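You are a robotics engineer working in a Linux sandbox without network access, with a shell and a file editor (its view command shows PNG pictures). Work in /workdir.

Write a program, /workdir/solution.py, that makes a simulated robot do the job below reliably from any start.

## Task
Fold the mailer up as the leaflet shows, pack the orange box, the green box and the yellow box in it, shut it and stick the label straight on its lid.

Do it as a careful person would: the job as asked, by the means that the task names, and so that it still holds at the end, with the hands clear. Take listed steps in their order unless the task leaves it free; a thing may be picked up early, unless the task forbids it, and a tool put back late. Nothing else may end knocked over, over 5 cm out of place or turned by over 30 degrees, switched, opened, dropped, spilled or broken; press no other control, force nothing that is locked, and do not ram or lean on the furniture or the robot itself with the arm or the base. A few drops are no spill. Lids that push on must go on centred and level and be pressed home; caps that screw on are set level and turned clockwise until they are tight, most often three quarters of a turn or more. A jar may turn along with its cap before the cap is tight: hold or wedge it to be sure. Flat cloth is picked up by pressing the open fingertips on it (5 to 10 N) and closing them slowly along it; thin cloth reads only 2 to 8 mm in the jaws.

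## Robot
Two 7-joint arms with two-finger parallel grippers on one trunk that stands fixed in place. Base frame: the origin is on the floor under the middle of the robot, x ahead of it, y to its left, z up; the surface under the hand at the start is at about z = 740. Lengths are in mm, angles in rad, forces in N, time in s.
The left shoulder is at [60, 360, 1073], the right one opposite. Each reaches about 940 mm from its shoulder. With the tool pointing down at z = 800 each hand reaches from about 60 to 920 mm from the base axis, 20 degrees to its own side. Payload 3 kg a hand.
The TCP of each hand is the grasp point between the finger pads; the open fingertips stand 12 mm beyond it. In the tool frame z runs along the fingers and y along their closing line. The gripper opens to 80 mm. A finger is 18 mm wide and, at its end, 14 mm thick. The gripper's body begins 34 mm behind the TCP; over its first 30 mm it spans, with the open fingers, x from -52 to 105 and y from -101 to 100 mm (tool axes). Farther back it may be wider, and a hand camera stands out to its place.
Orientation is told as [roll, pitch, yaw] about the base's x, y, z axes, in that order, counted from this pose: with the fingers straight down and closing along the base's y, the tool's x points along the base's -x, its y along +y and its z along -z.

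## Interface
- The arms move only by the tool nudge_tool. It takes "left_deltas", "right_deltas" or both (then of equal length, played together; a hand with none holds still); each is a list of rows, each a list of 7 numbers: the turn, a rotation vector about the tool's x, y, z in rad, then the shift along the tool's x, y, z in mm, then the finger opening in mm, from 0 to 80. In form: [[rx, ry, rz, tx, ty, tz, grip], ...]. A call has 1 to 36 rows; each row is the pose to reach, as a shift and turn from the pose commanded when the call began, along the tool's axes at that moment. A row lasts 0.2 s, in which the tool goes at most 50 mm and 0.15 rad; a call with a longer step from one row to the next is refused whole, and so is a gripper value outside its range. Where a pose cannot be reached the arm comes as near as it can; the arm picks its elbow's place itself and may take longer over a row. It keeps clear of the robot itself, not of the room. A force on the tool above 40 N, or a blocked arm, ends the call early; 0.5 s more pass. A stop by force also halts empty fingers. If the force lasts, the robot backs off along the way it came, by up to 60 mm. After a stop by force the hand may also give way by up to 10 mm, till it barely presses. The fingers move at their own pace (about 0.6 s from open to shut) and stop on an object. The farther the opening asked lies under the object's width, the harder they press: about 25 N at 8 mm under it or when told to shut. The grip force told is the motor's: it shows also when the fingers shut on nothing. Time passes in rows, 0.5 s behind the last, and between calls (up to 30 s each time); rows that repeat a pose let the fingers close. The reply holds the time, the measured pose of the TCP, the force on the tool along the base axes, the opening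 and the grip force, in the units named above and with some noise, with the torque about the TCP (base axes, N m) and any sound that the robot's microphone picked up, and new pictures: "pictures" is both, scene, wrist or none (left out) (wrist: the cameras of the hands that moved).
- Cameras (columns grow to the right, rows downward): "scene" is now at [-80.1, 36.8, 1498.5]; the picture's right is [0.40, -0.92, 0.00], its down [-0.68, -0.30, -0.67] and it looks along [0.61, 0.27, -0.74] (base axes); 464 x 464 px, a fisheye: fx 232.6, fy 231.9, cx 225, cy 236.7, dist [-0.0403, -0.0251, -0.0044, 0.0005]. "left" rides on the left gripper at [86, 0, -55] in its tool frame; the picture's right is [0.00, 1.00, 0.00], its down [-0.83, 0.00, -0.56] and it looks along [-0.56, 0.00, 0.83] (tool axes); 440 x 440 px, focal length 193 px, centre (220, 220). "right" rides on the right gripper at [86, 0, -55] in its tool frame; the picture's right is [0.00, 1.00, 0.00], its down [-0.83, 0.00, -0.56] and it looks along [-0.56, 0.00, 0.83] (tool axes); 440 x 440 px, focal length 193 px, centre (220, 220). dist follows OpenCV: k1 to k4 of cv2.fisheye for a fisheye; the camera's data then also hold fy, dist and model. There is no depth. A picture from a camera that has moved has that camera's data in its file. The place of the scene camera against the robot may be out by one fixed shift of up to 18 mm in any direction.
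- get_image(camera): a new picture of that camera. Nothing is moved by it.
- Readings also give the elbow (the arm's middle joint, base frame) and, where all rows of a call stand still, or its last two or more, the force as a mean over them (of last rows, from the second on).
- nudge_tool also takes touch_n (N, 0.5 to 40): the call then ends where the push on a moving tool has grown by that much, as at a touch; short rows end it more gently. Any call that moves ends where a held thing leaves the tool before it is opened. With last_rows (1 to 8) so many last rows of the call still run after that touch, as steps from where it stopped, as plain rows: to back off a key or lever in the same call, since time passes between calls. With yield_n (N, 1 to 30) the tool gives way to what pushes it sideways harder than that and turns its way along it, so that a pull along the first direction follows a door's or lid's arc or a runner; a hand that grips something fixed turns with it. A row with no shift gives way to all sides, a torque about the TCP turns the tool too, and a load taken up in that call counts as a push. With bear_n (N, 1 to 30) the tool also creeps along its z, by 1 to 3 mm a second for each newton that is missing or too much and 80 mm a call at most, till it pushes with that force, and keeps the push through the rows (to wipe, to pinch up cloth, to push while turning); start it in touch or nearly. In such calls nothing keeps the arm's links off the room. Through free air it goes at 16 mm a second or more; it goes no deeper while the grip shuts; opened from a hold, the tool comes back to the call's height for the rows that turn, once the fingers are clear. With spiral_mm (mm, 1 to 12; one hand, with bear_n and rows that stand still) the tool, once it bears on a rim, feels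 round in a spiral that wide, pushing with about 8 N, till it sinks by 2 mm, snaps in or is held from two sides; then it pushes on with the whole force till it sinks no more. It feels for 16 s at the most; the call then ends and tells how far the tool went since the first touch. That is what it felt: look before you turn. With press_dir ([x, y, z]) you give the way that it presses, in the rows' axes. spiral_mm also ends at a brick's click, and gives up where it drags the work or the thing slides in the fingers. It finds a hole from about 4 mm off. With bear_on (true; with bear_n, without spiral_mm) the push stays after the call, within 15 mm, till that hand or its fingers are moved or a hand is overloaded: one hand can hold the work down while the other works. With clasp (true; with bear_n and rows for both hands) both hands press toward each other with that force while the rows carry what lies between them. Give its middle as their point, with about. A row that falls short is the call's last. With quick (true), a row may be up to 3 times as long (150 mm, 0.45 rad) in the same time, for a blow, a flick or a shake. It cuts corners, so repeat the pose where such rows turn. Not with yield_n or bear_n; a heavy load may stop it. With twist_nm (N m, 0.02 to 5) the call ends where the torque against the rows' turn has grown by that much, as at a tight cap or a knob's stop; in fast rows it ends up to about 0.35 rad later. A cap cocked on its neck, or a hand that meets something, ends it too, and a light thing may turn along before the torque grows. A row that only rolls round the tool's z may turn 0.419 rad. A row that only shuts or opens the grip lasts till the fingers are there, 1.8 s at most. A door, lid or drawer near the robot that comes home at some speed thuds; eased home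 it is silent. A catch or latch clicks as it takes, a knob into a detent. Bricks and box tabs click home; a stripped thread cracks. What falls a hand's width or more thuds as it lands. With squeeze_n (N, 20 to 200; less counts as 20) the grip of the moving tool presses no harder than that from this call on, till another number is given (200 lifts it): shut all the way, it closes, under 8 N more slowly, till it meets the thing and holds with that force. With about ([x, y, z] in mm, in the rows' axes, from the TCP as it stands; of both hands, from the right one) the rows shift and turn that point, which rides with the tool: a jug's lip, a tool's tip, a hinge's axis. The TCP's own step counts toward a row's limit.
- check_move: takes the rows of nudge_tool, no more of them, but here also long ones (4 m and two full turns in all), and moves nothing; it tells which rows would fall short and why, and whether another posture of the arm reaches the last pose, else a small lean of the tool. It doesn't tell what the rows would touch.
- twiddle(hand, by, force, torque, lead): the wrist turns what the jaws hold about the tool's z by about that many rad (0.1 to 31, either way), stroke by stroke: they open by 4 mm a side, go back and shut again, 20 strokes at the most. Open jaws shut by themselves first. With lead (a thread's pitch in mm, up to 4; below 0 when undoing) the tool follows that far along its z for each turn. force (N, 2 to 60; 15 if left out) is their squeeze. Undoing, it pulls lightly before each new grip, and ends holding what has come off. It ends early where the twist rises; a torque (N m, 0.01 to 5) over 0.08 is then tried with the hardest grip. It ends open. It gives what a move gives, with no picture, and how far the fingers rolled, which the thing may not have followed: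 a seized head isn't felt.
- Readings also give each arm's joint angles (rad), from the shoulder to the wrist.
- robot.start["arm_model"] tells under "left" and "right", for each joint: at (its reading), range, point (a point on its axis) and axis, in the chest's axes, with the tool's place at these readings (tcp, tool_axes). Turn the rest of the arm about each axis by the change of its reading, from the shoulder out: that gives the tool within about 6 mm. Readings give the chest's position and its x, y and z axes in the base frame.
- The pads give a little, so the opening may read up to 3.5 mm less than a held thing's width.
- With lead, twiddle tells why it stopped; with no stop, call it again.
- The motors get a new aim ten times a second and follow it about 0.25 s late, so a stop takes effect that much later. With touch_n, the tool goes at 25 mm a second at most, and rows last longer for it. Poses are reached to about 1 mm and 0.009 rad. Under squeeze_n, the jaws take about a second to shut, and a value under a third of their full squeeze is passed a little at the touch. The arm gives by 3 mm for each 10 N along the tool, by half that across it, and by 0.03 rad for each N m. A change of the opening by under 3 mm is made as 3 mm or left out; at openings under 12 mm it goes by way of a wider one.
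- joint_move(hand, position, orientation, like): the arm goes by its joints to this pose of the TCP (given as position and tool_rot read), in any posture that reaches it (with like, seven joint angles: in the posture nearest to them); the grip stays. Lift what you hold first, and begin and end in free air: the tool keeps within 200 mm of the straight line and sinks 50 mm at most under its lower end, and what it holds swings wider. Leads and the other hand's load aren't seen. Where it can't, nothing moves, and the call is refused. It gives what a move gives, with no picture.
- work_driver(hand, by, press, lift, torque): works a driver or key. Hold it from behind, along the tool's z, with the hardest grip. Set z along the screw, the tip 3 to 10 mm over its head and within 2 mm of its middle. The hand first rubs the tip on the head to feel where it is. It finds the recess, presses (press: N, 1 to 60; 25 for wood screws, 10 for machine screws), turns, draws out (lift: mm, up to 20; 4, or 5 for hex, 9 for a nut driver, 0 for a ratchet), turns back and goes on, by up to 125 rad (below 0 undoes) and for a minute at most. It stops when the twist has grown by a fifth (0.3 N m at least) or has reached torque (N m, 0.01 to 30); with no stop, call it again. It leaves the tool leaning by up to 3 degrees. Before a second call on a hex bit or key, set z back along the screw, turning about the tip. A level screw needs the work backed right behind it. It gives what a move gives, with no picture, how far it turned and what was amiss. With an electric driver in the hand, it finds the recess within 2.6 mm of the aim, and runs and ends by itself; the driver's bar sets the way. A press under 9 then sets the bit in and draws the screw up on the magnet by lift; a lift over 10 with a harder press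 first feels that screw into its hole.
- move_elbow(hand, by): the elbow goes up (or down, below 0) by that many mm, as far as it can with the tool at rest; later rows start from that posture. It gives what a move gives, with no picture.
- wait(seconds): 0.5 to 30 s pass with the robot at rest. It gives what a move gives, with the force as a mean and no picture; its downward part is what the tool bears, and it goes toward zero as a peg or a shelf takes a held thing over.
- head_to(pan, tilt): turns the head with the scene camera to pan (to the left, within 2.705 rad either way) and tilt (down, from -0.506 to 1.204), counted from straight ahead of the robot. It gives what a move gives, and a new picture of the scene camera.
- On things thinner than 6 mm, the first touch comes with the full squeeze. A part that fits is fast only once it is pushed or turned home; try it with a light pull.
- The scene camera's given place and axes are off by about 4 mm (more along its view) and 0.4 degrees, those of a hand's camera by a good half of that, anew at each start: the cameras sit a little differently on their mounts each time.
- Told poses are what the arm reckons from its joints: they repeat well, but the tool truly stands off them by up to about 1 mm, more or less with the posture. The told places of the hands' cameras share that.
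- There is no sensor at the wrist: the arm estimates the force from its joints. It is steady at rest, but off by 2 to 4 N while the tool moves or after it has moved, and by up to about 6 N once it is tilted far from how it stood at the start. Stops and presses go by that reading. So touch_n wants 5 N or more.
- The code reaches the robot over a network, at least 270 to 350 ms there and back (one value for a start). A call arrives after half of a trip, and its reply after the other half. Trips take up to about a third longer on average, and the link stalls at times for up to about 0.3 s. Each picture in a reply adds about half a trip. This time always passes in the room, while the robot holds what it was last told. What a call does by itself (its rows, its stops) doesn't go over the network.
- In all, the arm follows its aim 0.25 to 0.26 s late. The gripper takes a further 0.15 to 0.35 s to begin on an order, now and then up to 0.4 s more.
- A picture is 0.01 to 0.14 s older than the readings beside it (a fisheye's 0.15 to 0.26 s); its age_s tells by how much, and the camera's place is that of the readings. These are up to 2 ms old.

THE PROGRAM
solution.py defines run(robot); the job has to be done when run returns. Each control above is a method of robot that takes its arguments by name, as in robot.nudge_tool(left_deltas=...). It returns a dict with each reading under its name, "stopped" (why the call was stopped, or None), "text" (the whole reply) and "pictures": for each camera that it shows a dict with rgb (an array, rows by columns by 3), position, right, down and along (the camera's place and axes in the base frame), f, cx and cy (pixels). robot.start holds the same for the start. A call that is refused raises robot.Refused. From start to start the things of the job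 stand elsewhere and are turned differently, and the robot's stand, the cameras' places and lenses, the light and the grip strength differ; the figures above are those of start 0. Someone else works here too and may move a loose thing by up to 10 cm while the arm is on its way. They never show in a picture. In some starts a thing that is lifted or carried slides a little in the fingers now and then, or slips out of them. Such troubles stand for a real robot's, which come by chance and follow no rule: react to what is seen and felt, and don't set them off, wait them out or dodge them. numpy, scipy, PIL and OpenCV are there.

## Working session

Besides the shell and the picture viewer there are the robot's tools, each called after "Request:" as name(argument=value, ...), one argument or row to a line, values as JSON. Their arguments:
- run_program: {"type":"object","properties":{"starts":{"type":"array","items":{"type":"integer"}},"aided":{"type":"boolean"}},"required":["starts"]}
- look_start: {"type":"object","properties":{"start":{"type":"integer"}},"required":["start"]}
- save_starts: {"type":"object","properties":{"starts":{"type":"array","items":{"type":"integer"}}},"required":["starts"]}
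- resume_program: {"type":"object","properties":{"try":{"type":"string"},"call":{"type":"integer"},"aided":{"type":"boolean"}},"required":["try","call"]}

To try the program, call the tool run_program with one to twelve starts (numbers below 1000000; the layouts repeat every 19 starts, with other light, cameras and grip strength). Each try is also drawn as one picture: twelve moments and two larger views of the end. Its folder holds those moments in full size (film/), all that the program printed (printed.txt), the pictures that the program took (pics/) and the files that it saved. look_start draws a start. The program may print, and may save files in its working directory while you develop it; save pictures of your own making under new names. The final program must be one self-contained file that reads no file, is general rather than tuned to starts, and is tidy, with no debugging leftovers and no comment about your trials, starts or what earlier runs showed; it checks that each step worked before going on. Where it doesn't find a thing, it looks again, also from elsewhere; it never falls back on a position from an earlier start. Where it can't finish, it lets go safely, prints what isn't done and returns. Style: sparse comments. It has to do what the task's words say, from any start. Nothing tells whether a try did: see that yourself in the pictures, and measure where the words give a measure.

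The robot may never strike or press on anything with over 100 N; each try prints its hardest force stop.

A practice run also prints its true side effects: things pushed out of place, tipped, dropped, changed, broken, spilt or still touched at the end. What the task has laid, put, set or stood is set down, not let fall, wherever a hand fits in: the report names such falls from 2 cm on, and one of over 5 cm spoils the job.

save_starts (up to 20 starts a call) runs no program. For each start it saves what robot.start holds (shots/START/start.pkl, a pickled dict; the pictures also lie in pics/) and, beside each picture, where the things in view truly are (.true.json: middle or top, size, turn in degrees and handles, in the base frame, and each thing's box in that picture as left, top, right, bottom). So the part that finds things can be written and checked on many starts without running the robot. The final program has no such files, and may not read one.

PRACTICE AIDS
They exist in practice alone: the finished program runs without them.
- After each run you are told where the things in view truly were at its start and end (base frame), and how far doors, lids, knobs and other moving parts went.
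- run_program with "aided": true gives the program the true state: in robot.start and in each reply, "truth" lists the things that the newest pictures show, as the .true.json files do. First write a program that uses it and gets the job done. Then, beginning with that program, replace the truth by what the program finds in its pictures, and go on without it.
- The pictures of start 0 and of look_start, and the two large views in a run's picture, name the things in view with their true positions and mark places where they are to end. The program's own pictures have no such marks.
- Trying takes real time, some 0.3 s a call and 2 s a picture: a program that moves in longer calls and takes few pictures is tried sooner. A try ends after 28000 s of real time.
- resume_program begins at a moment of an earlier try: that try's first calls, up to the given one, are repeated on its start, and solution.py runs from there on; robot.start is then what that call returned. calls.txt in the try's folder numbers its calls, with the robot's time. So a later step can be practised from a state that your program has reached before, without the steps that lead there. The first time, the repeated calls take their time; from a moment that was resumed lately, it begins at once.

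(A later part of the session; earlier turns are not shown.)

```bash
cd /workdir && sed -n 228,490p src/e_job.py
```

```text
                views = views + self.overview(180, 0, **viewpoint)
        raise Trouble('the table edge, the board or the label cannot be found')

    # -- Room to work --

    def obstacles(self):
        things = [place(ring(65, 140, 8), self.board), place(ring(60, 59, 0) + (26, 0, 0), self.label),
                  place(ring(57, 38), self.label)]
        if self.boxes:
            things.append(place(ring(42, 108, 24), self.board))
        things += [place(ring(55, 55, 16), box) for box in self.boxes.values() if box and box['z'] < TABLE + 4]
        return np.vstack(things)

    def gaps(self, room, pose, offsets=np.zeros((1, 3))):
        """How much room a step has at a pose; being too near the robot or the table's edge counts as a lack of it."""
        obstacles = np.vstack([self.obstacles(), place(PEELING, self.label)]) if room == 'lid' else self.obstacles()
        centres = offsets + (pose['x'], pose['y'], 0)
        gaps = np.minimum(clearance(ROOM[room], pose, obstacles, offsets), local(centres, self.table)[:, 0] - 60)
        return gaps if room == 'front' else np.minimum(gaps, (centres[:, 0] - 385) / 4)

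    def route(self, goal):
        """The poses on the freest of three ways to a goal, and the least gap along it."""
        start, obstacles = self.mailer, self.obstacles()
        bodies = [local(body, start).T for body in mailer_bodies(start)]
        outline = [(x.min(), x.max(), y.min(), y.max(), z.min()) for x, y, z in bodies]
        best = None, -np.inf
        for via in (goal, dict(goal, y=start['y']), dict(goal, x=start['x'])):
            poses = slide(start, via) + slide(via, goal)
            gap = min(clearance(outline, pose, obstacles)[0] for pose in poses[1::2])
            if min(gap, 10) > best[1] + 1:
                best = poses, min(gap, 10)
        return best

    def best_place(self, rooms, depths):
        """A pose square to the table that is free for the first of the rooms, and for as many more as can be."""
        offsets = block(depths, np.arange(-240, 251, 5), [0]) @ turn(UP, self.table['yaw']).T
        gaps = np.array([self.gaps(room, self.table, offsets) for room in rooms])
        centres = offsets + (self.table['x'], self.table['y'], 0)
        worth = 20 * np.minimum(gaps[0], 14) + 10 * np.cumprod(gaps >= 10, 0).sum(0) + 0.2 * np.minimum(gaps[0], 30)
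        worth -= 0.02 * abs(centres[:, 1]) + 0.02 * abs(centres[:, 0] - 490)
        worth -= 0.02 * abs(centres[:, 1] - self.mailer['y'])
        for _ in range(8):
            best = worth.argmax()
            goal = dict(self.table, x=centres[best, 0], y=centres[best, 1])
            if self.route(goal)[1] > -5:
                return goal, gaps[0, best]
            worth[np.linalg.norm(centres - centres[best], axis=1) < 50] = -np.inf
        raise Trouble('the mailer is hemmed in')

    def make_room(self, rooms):
        """Drags the mailer by its front wall if the next step would come too near the other things."""
        for _ in range(3):
            goal, gap = self.best_place(rooms, np.arange(75, 256, 10))
            if self.gaps(rooms[0], self.mailer)[0] > min(8, gap - 3) and abs(self.mailer['yaw'] - goal['yaw']) < 8:
                return
            self.drag(goal)
            self.look()

    def drag(self, goal):
        # Near the body the arm on the mailer's own side cannot bend enough.
        side = -1 if max(goal['y'], self.mailer['y']) > 150 else 1

        def jaws(z, grip, front=90):
            return tcp(hand(90 * side), (-61.5 - 58 * cos(front), 35 * side, z), grip)

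        front, ahead = min(self.mailer['front'], 90), max(0, side * (self.mailer['y'] - goal['y']))
        self.fly({side: [jaws(250, 36, front), jaws(100, 36, front)], -side: [shifted(*self.aside(-side), (0, -side * ahead, 0))]})
        self.go(side, jaws(60, 36, front), jaws(60, 36, (front + 90) / 2), *[jaws(60, 0)] * 4, step=10)
        self.arms.move({side: [placed(jaws(60, 0), pose) for pose in self.route(goal)[0]]})
        self.mailer.update(goal)
        # The card can cling to a pad; a stroke downward wipes it off.
        self.go(side, *[jaws(60, 14)] * 3)
        self.go(side, jaws(52, 14), jaws(52, 30), jaws(52, 30), jaws(75, 30), step=4)
        self.fly({side: [jaws(110, 30), jaws(250, 30)]}, step=25)

    # -- Folding --

    def square_up(self, rooms):
        """Cages the flat blank between two fingers and lays it square, its front wall over the table's edge."""
        goal = self.best_place(rooms, [100])[0]

        def post(side, gap, z):
            axes = hand(90 * side, -90, 20 if side > 0 else 0)
            return at(axes, (-side * (76.3 + gap), side * (152 + gap), z), 0, (-9, 0, 12))

        for height in (110, 50, 50, 50, 50):
            before = self.mailer
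            views = self.peek({side: [post(side, 10, height)] for side in HANDS}, 'both')
            self.mailer = find_mailer([view for view in views if view.camera.name != 'scene'], before)
            if not self.mailer:
                self.mailer = before
                raise Trouble('the blank has moved')
            if height < 100 and distance(before, self.mailer) < 3:
                break
        self.skim({side: post(side, 10, SKIM) for side in HANDS})
        posts = {side: post(side, 0.5, SKIM) for side in HANDS}
        self.both({side: [posts[side]] for side in HANDS}, step=2.5)
        poses = self.route(goal)[0]
        self.arms.move({side: [placed(posts[side], pose) for pose in poses + [goal] * 2] for side in HANDS})
        self.mailer.update(goal)
        self.fly({side: [post(side, 4, 1), post(side, 6, 10), post(side, 6, 100)] for side in HANDS})

    def raise_front(self):
        """Hooks the front wall from below at the table's edge and bends it well past upright."""
        # So near the body only the farther arm has room to bend.
        side = 1 if self.mailer['y'] < 30 else -1
        hook, y = hand(180, 180, 20), np.clip(-side * self.mailer['y'] - 90, -55, 60)

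        def holder(z, x=33, out=0):
            return against(hand(180, 0, 40), (x, side * (y - 105 - out), z), 80)

        def finger(x, z):
            return at(hook, (x, side * y, z), 0, (-9, 0, 12))

        def under(angle):
            radius = np.interp(angle, [25, 50, 70, 90], [70.5, 71, 71, 60])
            rim = finger(-61.5 - radius * cos(angle) - 1.5 * sin(angle), 1.5 + radius * sin(angle) - 1.5 * cos(angle))
            return shifted(rim, hook[:, 2] * np.interp(angle, [70, 90], [13, 0]))

        self.both({side: [tcp(hand(), (-60, side * y, 170)), finger(-145, 50)], -side: [holder(170, 33, 60), holder(80)]})
        self.fly({side: [finger(-145, -13)], -side: [holder(7)]})
        self.both({side: [finger(-131, -13)], -side: [holder(-3), holder(-6.5, 30)]}, step=1.6)
        self.go(side, *map(under, [*range(0, 140, 5), *range(140, 157, 2)]))
        self.arms.wait(8)
        self.fly({side: [*map(under, range(150, 69, -10)), finger(-105, 80), tcp(hand(), (-110, side * y, 150))]})
        self.fly({-side: [holder(120)]})

    def raise_wing(self):
        """Clasps the lid by its wings and lifts the right one by friction, which gives a finger room beneath it."""
        def rim(side, angle, bite, by=0):
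            if side > 0:
                return shifted(against(hand(-115), (205, 150 - bite, 0), 0, heading(90)), by)
            return shifted(at_rim(side, 205, 87.5, 62.5, angle, bite), by)

        self.both({side: [rim(side, 0, -30, 150 * UP)] for side in HANDS})
        self.skim({side: rim(side, 0, -8, SKIM * UP) for side in HANDS})
        self.both({side: [rim(side, 0, bite, SKIM * UP) for bite in (0, 4, 4)] for side in HANDS}, step=2)
        self.go(-1, *[rim(-1, angle, np.interp(angle, [30, 70], [4, 2])) for angle in range(3, 61, 3)])
        self.fly({-1: [rim(-1, angle, -4, -3 * UP) for angle in range(54, 15, -8)] + [rim(-1, 20, -15), rim(-1, 20, -15, 100 * UP)],
                  1: [rim(1, 0, bite, SKIM * UP) for bite in (2, 0, -2, -2, -2, -10)] + [rim(1, 0, -10, 130 * UP)]})

    def lift_back(self):
        """Lifts lid and back wall by the raised wing until they no longer lie flat."""
        def under(angle, y=-103, up=0):
            point = (75.5 + 121 * cos(angle) - 12 * sin(angle), y, 2.3 + 121 * sin(angle) + 12 * cos(angle) + up)
            return at(hand(90, -90, 50), point, 0, (9, 0, 12))

        def holder(z):
            return tcp(hand(), (-28, 20, z), 80)

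        self.both({1: [holder(200)], -1: [under(0, -190, 150), under(0, -165, 80)]})
        self.fly({1: [holder(19)], -1: [under(0, -152, 2)]})
        self.both({1: [holder(6)], -1: [under(0, -134)]}, step=1.8)
        self.go(-1, under(0, -130, 10), under(0, -120, 30), under(4), step=5)
        self.go(-1, *map(under, range(8, 113, 4)))
        self.fly({-1: [under(angle, np.interp(angle, [32, 72], [-122, -103])) for angle in range(104, 31, -8)]})
        # The finger stays under the wing while the hold is changed, or the blank would tip onto its lid.
        self.fly({1: [holder(30), holder(150)]})
        self.hold_flap(1)
        self.fly({-1: [under(24, -122), under(24, -190)]})

    def raise_back(self):
        """Pushes the back wall well past upright with a finger behind the lid."""
        if self.mailer['back'] < 20:
            self.lift_back()
        else:
            self.go(-1, shifted(behind_lid(18, 130), 130 * UP))
            self.hold_flap(1)
        self.fly({-1: [behind_lid(18, 110)]})
        self.go(-1, *map(behind_lid, [18, *range(20, 125, 4), *range(127, 149, 3)]))
        self.arms.wait(20)
        self.fly({-1: [*map(behind_lid, range(140, 55, -8)), behind_lid(56, 140)]})
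        self.let_go(1)

    def push_wing(self, side, axes, y, start, end, dwell=0):
        """Pushes a wing of the standing lid along x."""
        away = (start, side * 230, 140)
        self.fly({side: [at(axes, (start, side * 230, 190)), at(axes, away), at(axes, (start, side * y, 137))]})
        self.go(side, *[at(axes, (end, side * y, 137))] * (1 + dwell), step=14)
        self.fly({side: [at(axes, (start, side * (y + 5), 137)), at(axes, away)]})

    def fold_ears(self, side):
        """Sweeps both ears inward one by one, then bends them together past square."""
        def jaws(x, y, grip, z=20, skew=0):
            return at(hand((-90 - skew) * side, (90 - skew) * side, 50), (x, side * y, z), grip, (9, 0, 12))

        self.hold_flap(-side)
        if self.mailer['back'] > 76:
            # With the back wall leaning out a little, its ear swings clear of the side flap.
            self.push_wing(-1, hand(90, -90, 70), 118, 0, 78)
        self.fly({side: [jaws(20, 230, 80, 150), jaws(20, 220, 80, 90)]})
        self.go(side, jaws(56, 175, 80), jaws(56, 134, 80), step=20)
        # The skew keeps the palm off the end of the front ear.
        self.go(side, jaws(20, 134, 80), jaws(0, 132, 80), jaws(2, 122, 56, 20, 6), *[jaws(3, 105, 44, 20, 12)] * 2, step=8)
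        self.go(side, jaws(3, 135, 44, 20, 12), jaws(0, 185, 44), jaws(-125, 185, 0), jaws(-125, 134, 0), step=20)
        self.go(side, jaws(-70, 136, 0), jaws(-50, 130, 0), jaws(-36, 116, 0), jaws(-32, 99, 0), step=8)
        self.go(side, jaws(-32, 160, 0), jaws(2, 160, 48), jaws(2, 150, 48), step=20)
        self.go(side, jaws(2, 120, 48), jaws(3, 108, 44), step=8)
        self.go(side, jaws(3, 95, 48), jaws(3, 86, 57), jaws(3, 81, 65), jaws(3, 76, 76), step=3)
        for x in (-1, 7):
            self.go(side, jaws(x, 76, 76), step=2)
            self.arms.wait(5)
        self.fly({side: [jaws(0, 130, 50, 30), jaws(0, 200, 50, 80)]}, step=15)
        self.let_go(-side)

    def stand_walls(self):
        """Nudges the front and back wall upright."""
        axes = hand(-90, 90, 60)
        self.hold_flap(-1)
        self.fly({1: [at(axes, (-110, 200, 150)), at(axes, (-110, 170, 70))]})
        self.go(1, *[at(axes, (x, y, 55)) for x, y in ((-110, 80), (-78, 80), (-75, 80), (-95, 80))], at(axes, (-95, 200, 90)), step=15)
        self.push_wing(1, axes, 135, 95 + 135 * cos(self.mailer['back']) / sin(self.mailer['back']), 66)
        self.let_go(-1)

    def flatten_wing(self):
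        """Pinches the right wing and bends it back out of the right wall's way."""
        def jaws(angle, grip=0, radius=45, z=146):
            return tcp(hand(90 - angle, -90 - angle, 75), (65, -87.5, z) + radius * heading(-90 - angle), grip)

        start = min(self.mailer['wing', -1], 20)
        self.hold_wall()
        self.fly({-1: [jaws(start, 56, 150, 190), jaws(start, 56, 100)]})
        self.go(-1, jaws(start, 56), *[jaws(start)] * 3, step=15)
        self.go(-1, *map(jaws, [*np.linspace(start, -24, 9), -24, -24, -24, -17, -10, -4]))
        self.fly({-1: [jaws(-4, 30)] * 3 + [jaws(-4, 30, 140)]}, step=20)
        self.let_go(1)

    def fold_wall(self, side):
        if side > 0:
            self.hold_flap(-1)
        else:
            self.hold_wall()
        x = -5 if side > 0 else -25
        outer, fold = self.mailer['outer', side], self.mailer['top', side] + self.mailer['inner', side]
        if outer + fold < 24:
            self.lift_flap(side)
        if outer < 10:
            self.crease_wall(side, x, np.clip(outer + fold, 26, 60))
        self.roll_wall(side, x)
        self.latch_wall(side, x)
        self.let_go(-side)

    def lift_flap(self, side):
        """Lifts the end of a side flap by friction, then again from beneath, and bends its inner wall up."""
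        def rim(angle, bite, by=0):
            return shifted(at_rim(side, 0, 176, 72, angle, bite), by)

        self.go(side, rim(0, -8, 130 * UP))
        self.skim({side: rim(0, -8, SKIM * UP)})
        self.go(side, *[rim(0, bite, SKIM * UP) for bite in (2, 6, 6)], step=1.3)
        self.go(side, *[rim(angle, np.interp(angle, [20, 60], [6, 3])) for angle in range(3, 55, 3)])
        self.go(side, *[rim(angle, -4) for angle in range(54, 5, -8)], rim(6, 4, SKIM * UP), step=5)
        self.go(side, *[rim(angle, np.interp(angle, [10, 60], [6, 14])) for angle in range(10, 87, 4)])
        self.fly({side: [*[rim(angle, 8) for angle in range(78, 27, -10)], rim(28, -12), rim(28, -12, 90 * UP)]})

    def crease_wall(self, side, x, slope):
        """Pinches the inner wall and raises the outer wall with it, which breaks the crease at the floor."""
        def jaws(outer, fold, grip=0, radius=48, tilt=None):
            axes = hand(180, 90 * side, 90 - outer - fold if tilt is None else tilt)
            return at(axes, on_wall(side, x, outer, fold, radius), grip, (0, side * max(grip / 2, 1.5), 12))

        entry = jaws(0, slope - 12, 76, 77, 0)
        self.fly({side: [shifted(entry, 120 * UP), shifted(entry, 30 * UP)]})
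```

```bash
cd /workdir && cat dev.py build.py lt.sh sm.sh x_latch.py x1.py
```

```text
# ======== DEV ========
import pickle, time, traceback, base64, zlib
STATE = None
STOP = None
DENSE = ()
KEYS = ()
SHORT = {'front': 'F', 'back': 'B', 'lid': 'lid', 'tuck': 'tuck', **{(k, s): n + v for s, n in ((1, 'l'), (-1, 'r')) for k, v in {'front ear': 'FE', 'back ear': 'BE', 'wing': 'W', 'outer': 'O', 'top': 'T', 'inner': 'I'}.items()}}
LONG = {'mailer front wall': 'front', 'mailer back wall': 'back', 'mailer lid': 'lid', 'mailer tuck flap': 'tuck', **{f'mailer {HANDS[s]} {a}': (k, s) for s in HANDS for a, k in {'front ear': 'front ear', 'back ear': 'back ear', 'lid wing': 'wing', 'outer wall': 'outer', 'wall top': 'top', 'inner wall': 'inner'}.items()}}
QR = np.array([[-2.86, -1.73, -2.86, 0.1, -2.86, -0.58, -3.65], [2.86, 1.73, 2.86, 3.04, 2.86, 3.12, 2.08]])
def L(*a):
    with open('log.txt', 'a') as f: print(*a, file=f)
def truth_of(reply):
    T = {}
    for t in reply.get('truth') or []:
        if t['name'] in LONG: T[LONG[t['name']]] = t['now']
        elif t['name'] == 'mailer': T.update(x=t['centre'][0], y=t['centre'][1], yaw=(t['yaw'] + 180) % 180 - 90, tilt=t['tilt'], zz=t['centre'][2])
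        else: T[t['name']] = t
    return T
def fmt(p): return '(%.1f,%.1f,%.1f)' % (p['x'], p['y'], p['yaw']) if p and 'x' in p else str(None)
class Proxy:
    def __init__(s, r, n=0): s.r, s.n, s.Refused, s.start, s.job, s.last, s.T = r, n, r.Refused, r.start, None, r.start, {}
    def __getattr__(s, name):
        f = getattr(s.r, name)
        def call(**k):
            where = [fr for fr in traceback.extract_stack() if fr.name not in ('move', 'both', 'go', 'fly', 'call', 'peek', 'wait', '<lambda>')][-1]
            dense = name == 'nudge_tool' and 'pictures' not in k and any(fr.name in DENSE for fr in traceback.extract_stack())
            if dense: k['pictures'] = 'both'
            try: rep = f(**k)
            except s.Refused as e:
                L('   REFUSED', where.name, e); raise
            s.n += 1; s.last = rep if rep['pictures'] else s.last; s.T.update(truth_of(rep))
            msg = ''
            for side, h in HANDS.items():
                if h + '_deltas' in k:
                    o, ax, _ = s.job.arms.aim[side]; want = o + ax @ np.array(k[h + '_deltas'][-1][3:6])
                    e = (np.array(rep[h + '_position']) - want) @ turn(UP, s.job.mailer['yaw'])
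                    msg += ' %s[%d] e=%s w=%.1f' % (h[0], len(k[h + '_deltas']), ','.join('%.1f' % v for v in e), rep[h + '_width'])
                q = np.array(rep[h + '_joint angles']); mg = np.minimum(q - QR[0], QR[1] - q)
                if h + '_deltas' in k and mg.min() < 0.15 or k.get('hand') == h: msg += ' %sq=%s' % (h[0], ','.join('%.1f' % v for v in q))
                F = np.array(rep[h + '_ft_force']) @ turn(UP, s.job.mailer['yaw'])
                if np.abs(F).max() > 4: msg += ' %sF=%s' % (h[0], ','.join('%.0f' % v for v in F))
            odd = [l for l in rep['text'].split('\n') if any(w in l for w in ('reach', 'heard', 'short', 'itself', 'near'))]
            L(s.n, 't=%.0f' % rep['clock'], '%s:%d' % (where.name, where.lineno), msg, 'STOP ' + rep['stopped'][:90] if rep['stopped'] else '', *[l[:200] for l in odd])
            if dense:
                T = truth_of(rep); L('        T', fmt(T), 'tilt', T.get('tilt'), *['%s=%.1f' % (n, T[k]) for k, n in SHORT.items() if abs(T.get(k, 0)) > 2.5 and (not KEYS or n in KEYS)])
            return rep
        return call
def pack_pics(views):
    return [(v.camera.name, {**v.picture, 'rgb': cv2.imencode('.png', v.picture['rgb'])[1]}, v.opening) for v in views]
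_vinit = View.__init__
def vinit(s, c, p, opening=None): _vinit(s, c, p, opening); s.opening = opening
View.__init__ = vinit
PX = None
def record(kind, views, *args):
    with open('looks.pkl', 'ab') as f:
        pickle.dump(dict(kind=kind, n=PX.n, pics=pack_pics(views), args=args, truth=truth_of(PX.last), cams={n: dict(c.__dict__) for n, c in PX.job.cameras.items()}), f)
_fm, _fl, _fb, _pk = find_mailer, find_label, find_box, packed
def find_mailer(views, state, moved=(), span=None):
    t = time.process_time(); out = _fm(views, state, moved, span); record('mailer', views, dict(state), list(moved), span, out); T = truth_of(PX.last)
    if out: L('   SEEN', fmt(out), 'true', fmt(T), 'tilt', T.get('tilt'), 'ov=%.2f' % overlap(views, 'brown', mailer_bodies(out)), *['%s=%.0f/%s' % (n, out[k], '%.0f' % T[k] if k in T else '?') for k, n in SHORT.items() if abs(out[k]) > 2.5 or abs(T.get(k, 0)) > 2.5], 'cpu %.1f' % (time.process_time() - t))
    else: L('   NOT SEEN span', span, 'true', fmt(T), *['%s=%.0f' % (n, T[k]) for k, n in SHORT.items() if abs(T.get(k, 0)) > 2.5])
    return out
def tt(name):
    t = truth_of(PX.last).get(name); return t and (t['centre'], t['yaw'], t['tilt'])
def find_label(views, guess):
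    out = _fl(views, guess); record('label', views, dict(guess), out); L('   LABEL', fmt(out), 'true', tt('label')); return out
def find_box(view, name, guess, board, *a):
    out = _fb(view, name, guess, board, *a); record('box', [view], name, dict(guess), board, a, out); L('   BOX', name, fmt(out), 'true', tt(name + ' box')); return out
def packed(views, name, mailer):
    out = _pk(views, name, mailer); record('packed', views, name, dict(mailer), out); t = tt(name + ' box')
    L('   PACKED', name, out, t and (local(t[0], mailer).round(), t[1] - round(mailer['yaw']), t[2])); return out
_bp = Job.best_place
def best_place(s, rooms, depths):
    g, gap = _bp(s, rooms, depths); L('   ROOM', rooms[0], 'now %.0f' % s.gaps(rooms[0], s.mailer)[0], 'best', fmt(g), '%.0f' % gap); return g, gap
Job.best_place = best_place
_att = Job.withdraw
def withdraw(s):
    import sys
    L('   WITHDRAW', str(sys.exc_info()[1])[:60], *[f'{fr.name}:{fr.lineno}' for fr in traceback.extract_tb(sys.exc_info()[2])]); _att(s)
Job.withdraw = withdraw
def run(robot):
    global PX
    st = pickle.loads(zlib.decompress(base64.b64decode(STATE))) if STATE else None
    PX = px = Proxy(robot, st['n'] if st else 0)
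    if st: px.start = dict(robot.start, pictures={})
    job = px.job = Job(px)
    if st:
        job.__dict__.update(st['job'])
        for n, d in st['cams'].items(): job.cameras[n] = Camera.__new__(Camera); job.cameras[n].__dict__.update(d)
        if st['boxes']: job.look()
    steps = job.steps(); states = {}
    for i, (name, step) in enumerate(steps):
        if st and i < st['i']: continue
        states[i] = dict(i=i, name=name, n=px.n, boxes=name.startswith('pack'), job={k: pickle.loads(pickle.dumps(v)) for k, v in job.__dict__.items() if k not in ('robot', 'arms', 'cameras', 'views')}, cams={n: dict(c.__dict__) for n, c in job.cameras.items()})
        pickle.dump(states, open('states.pkl', 'wb'))
        if i == STOP: print('stopped before', name); return
        L('==', i, name, 'call', px.n)
        try: step()
        except Trouble as trouble:
            job.withdraw(); print(f'Stopped in {i} {name}: {trouble}'); L('FAILED', name, trouble); return
        except Exception:
            L('FAILED', traceback.format_exc()); raise
        if i == 0: L('   table', fmt(job.table), 'board', fmt(job.board), 'label', fmt(job.label), *[(n, c.fix.round(1)) for n, c in job.cameras.items()])
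    L('DONE'); print('done')
"""build.py [stop=N] [from=RUN:STEP] [x=extra.py] | final"""
import sys,glob,pickle,zlib,base64
s=''.join(open(f).read() for f in sorted(glob.glob('/workdir/src/*.py')))
A=dict(a.split('=') for a in sys.argv[1:] if '=' in a)
if 'final' not in sys.argv:
    d=open('/workdir/dev.py').read()
    if 'stop' in A: d=d.replace('STOP = None','STOP = '+A['stop'])
    if 'dense' in A: d=d.replace('DENSE = ()','DENSE = '+repr(A['dense'].split(',')))
    if 'tries' in A: s=s.replace('for _ in range(4):\n            trouble','for _ in range(%s):\n            trouble'%A['tries'])
    if 'keys' in A: d=d.replace('KEYS = ()','KEYS = '+repr(A['keys'].split(',')))
    if 'from' in A:
        run,i=A['from'].split(':'); run=glob.glob(f'/workdir/runs/{run}*')[0]; st=pickle.load(open(run+'/states.pkl','rb'))[int(i)]
        d=d.replace('STATE = None','STATE = '+repr(base64.b64encode(zlib.compress(pickle.dumps(st))).decode())); print('resume',run.split('/')[-1],'call',st['n'],st['name'])
    s+=d
    if 'x' in A: s+=open(A['x']).read()
open('/workdir/solution.py','w').write(s); compile(s,'s','exec')
#!/bin/bash
d=$(ls -d /workdir/runs/* | tail -1); sed 's/ t=[0-9]* \([a-z]\)[a-z_]*:[0-9]*/ \1/; s/ tilt 0//; s/ STOP stopped in row [0-9]* ([a-z ]*): the \([a-z]*\).*/ STOP-\1/; s/ w=0.0//; s/\[[0-9]*\]//g; s/\.0\([,)]\)/\1/g; s/ e=-\?[01]\.\?[0-9]\?,-\?[01]\.\?[0-9]\?,-\?[01]\.[0-9]//g' $d/log.txt | awk '/^ +T/ {print; next} /^ +[A-Z]|^==/ {print "\n" $0; next} {printf "%s |", $0}' | sed 's/  */ /g' | grep -v '^$' | cut -c1-${1:-230}
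#!/bin/bash
# summary of runs: ./sm.sh 059
for d in /workdir/runs/$1*; do echo "### $(basename $d)"; grep -E "^==|SEEN|ROOM|STOP|FAILED|WITHDRAW|REFUSED|reach|PACKED|DONE|LABEL|table|Error" $d/log.txt | grep -v "feel_table" | cut -c1-${2:-200}; done

def run(robot):
    global PX, DENSE
    st = pickle.loads(zlib.decompress(base64.b64decode(STATE)))
    PX = px = Proxy(robot, N0); px.start = dict(robot.start, pictures={})
    job = px.job = Job(px); job.__dict__.update(st['job']); job.mailer.update(POSE)
    DENSE = ('trial',)
    side, x = SIDE, -5 if SIDE > 0 else -25
    def palm(z, tilt=0, grip=0, pitch=0, pivot=-14, dy=0):
        return at(turn((0, 1, 0), pitch) @ hand(180, -90 * side, tilt), (x, side * (95 + dy), z - 34 - pivot), grip, (0, 0, pivot))
    trial(job, side, palm)
N0, POSE, SIDE = 126, dict(x=475.4, y=55.9, yaw=-0.2), 1
def trial(job, side, palm):
    job.let_go(-1)
    job.fly({-1: [behind_lid(68, 130), behind_lid(68)]})
    job.go(-1, behind_lid(80), behind_lid(91), step=5)
    job.go(side, palm(82), palm(82, 0, 14), palm(82, 0, 14), palm(82, 0, 14))
    for tilt in (9, 12, 15):
        job.go(side, palm(82, tilt, 14), palm(82, tilt, 14), swing=0.05)
        r = job.go(side, palm(67, tilt, 14), palm(67, tilt, 14), step=1.6)
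        if 'click' in r['text']: break
        job.go(side, palm(80, tilt, 14), step=3)
```

```bash
cd /workdir && sed -n 488,552p src/e_job.py; echo -------; grep -n "def latch_wall" -A40 src_ctx11/e_job.py
```

```text
        entry = jaws(0, slope - 12, 76, 77, 0)
        self.fly({side: [shifted(entry, 120 * UP), shifted(entry, 30 * UP)]})
        self.go(side, entry, jaws(2, max(slope - 12, 25), 70, 64, 0), jaws(7, 45, 56, 54, 5), jaws(12, 62, 40),
                *[jaws(12, 62, grip) for grip in (28, 16, 8, 0, 0)], step=6)
        if self.arms.width(side) < 1:
            raise Trouble('the inner wall is not in the jaws')
        self.go(side, *[jaws(outer, 55 + 0.6 * outer) for outer in range(14, 45, 3)], jaws(32, 66), jaws(20, 52), step=5)
        self.fly({side: [jaws(20, 52, 14)] * 3 + [jaws(20, 52, 14, 100)]}, step=8)

    def roll_wall(self, side, x):
        """Rolls the flap up over the ears until the jaws straddle it."""
        def behind(outer, fold, radius, tilt, grip):
            axes = hand(180, 90 * side, tilt)
            corners = fingertips(grip) @ axes.T
            foremost = np.average(corners, 0, np.exp(-side * corners[:, 1] / 1.5))
            return on_wall(side, x, outer, fold, radius) - foremost * (0, 1, 1), axes, grip

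        def straddle(z, tilt, grip):
            return at(hand(180, 90 * side, tilt), (x, side * 101, z), grip, (0, side * grip / 2, 12))

        entry = behind(14, 33, 66, 15, 0)
        self.fly({side: [shifted(entry, 90 * UP), entry]})
        self.go(side, behind(16, 50, 60, 20, 0), behind(22, 70, 50, 24, 0), behind(32, 82, 45, 28, 0), step=6)
        self.go(side, behind(40, 82, 45, 35, 70), behind(50, 82, 45, 42, 70), behind(60, 84, 45, 44, 70), step=6)
        self.go(side, behind(72, 86, 45, 38, 70), behind(72, 86, 45, 38, 42), behind(80, 88, 45, 30, 42),
                behind(88, 90, 45, 22, 42), step=6)
        self.go(side, straddle(50, 10, 42), straddle(35, 0, 42), step=4)
        self.go(side, *[straddle(35, 0, grip) for grip in (36, 30, 24)], step=3)

    def latch_wall(self, side, x):
        """Squeezes the double wall, then presses its top down and inward until the tabs click into the floor."""
        def palm(z, tilt=0, grip=0):
            return at(hand(180, -90 * side, tilt), (x, side * 95, z - 20), grip, (0, 0, -14))

        self.go(side, *[palm(82)] * 4, step=2)
        if not 6 < self.arms.width(side) < 30:
            raise Trouble('the wall is not in the jaws')
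        for _ in range(4):
            if self.arms.width(side) < 12:
                break
            self.go(side, *[palm(82, 6)] * 3, *[palm(82, -4)] * 3, palm(82), swing=0.045)
        if side > 0:
            self.let_go(-1)
            self.fly({-1: [behind_lid(68, 130), behind_lid(68)]})
        self.go(side, *[palm(82, 0, 14)] * 4)
        if side > 0:
            # While the back wall leans in, the corner of its ear keeps the wall's top up.
            self.go(-1, behind_lid(80), behind_lid(91), step=5)
        for tilt in (12, 14, 10, 12, 16, 8, 14):
            self.go(side, *[palm(82, tilt, 14)] * 2, swing=0.05)
            heard = self.go(side, *[palm(67, tilt, 14)] * 2, step=1.6)['text']
            heard += self.go(side, palm(82, tilt, 14), step=3)['text']
            if 'click' in heard:
                break
        else:
            raise Trouble('the tabs did not click')
        self.fly({side: [palm(82, 0, 14)] + [palm(82, 0, 36)] * 3 + [palm(140, 0, 36)]}, step=20, swing=0.05)
        if side > 0:
            self.fly({-1: [behind_lid(91, 130)]})

    # -- Packing --

    def choose_grip(self, name):
        """The box's frame turned so that the hand comes from the end with most room, and the opening to use."""
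-------
439:    def latch_wall(self, side, x):
440-        """Squeezes the double wall and rocks the palm on its top until the tabs click into the floor."""
441-        def palm(z, tilt=0, grip=0):
442-            return at(hand(180, -90 * side, tilt), (x, side * 95, z - 20), grip, (0, 0, -14))
443-
444-        self.go(side, *[palm(82)] * 4, step=2)
445-        if not 6 < self.arms.width(side) < 30:
446-            raise Trouble('the wall is not in the jaws')
447-        for _ in range(4):
448-            if self.arms.width(side) < 12:
449-                break
450-            self.go(side, *[palm(82, 6)] * 3, *[palm(82, -4)] * 3, palm(82), swing=0.045)
451-        reply = self.go(side, palm(70), step=1.6)
452-        for _ in range(30):
453-            if 'click' in reply['text']:
454-                break
455-            z = max(self.arms.pose(side)[0][2] - TABLE + 23.7, 65)
456-            reply = self.go(side, *[palm(z, 8)] * 3, *[palm(z, -3)] * 2, swing=0.045)
457-        else:
458-            raise Trouble('the tabs did not click')
459-        self.go(side, palm(76), step=2, swing=0.045)
460-        self.arms.settle([side])
461-        self.fly({side: [(*self.here(side)[:2], 36)] * 3 + [palm(140, 0, 36)]}, step=20)
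462-
463-    # -- Packing --
464-
465-    def choose_grip(self, name):
466-        """The box's frame turned so that the hand comes from the end with most room, and the opening to use."""
467-        box, (_, _, back, _), width = self.boxes[name], SLOTS[name], BOXES[name][1]
468-        others = [place(ring(*np.divide(BOXES[other], 2), 16, 4), pose) for other, pose in self.boxes.items() if pose and other != name]
469-        obstacles = np.vstack([*others, surface(mailer_bodies(self.mailer)), place(ring(80, 60), self.label)])
470-        choices = []
471-        for yaw in ((box['yaw'] + 40) % 180 - 40 + flip for flip in (0, -180, 180)):
472-            for spare in (16, 8):
473-                half = (width + spare) / 2
474-                room = [(-back - 14, -back + 10, -half - 17, half + 17, 5), (-back - 60, -back + 35, -104, 104, 45),
475-                        (-back - 135, -back, -18, 18, 30)]
476-                gap = clearance(room, dict(box, yaw=yaw), obstacles)[0]
477-                if -110 < yaw < 155:
478-                    choices.append((min(gap, 4) + spare / 10 - abs(yaw - 50) / 200, dict(box, yaw=yaw), 2 * half))
479-        return max(choices, key=lambda choice: choice[0])[1:]
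```

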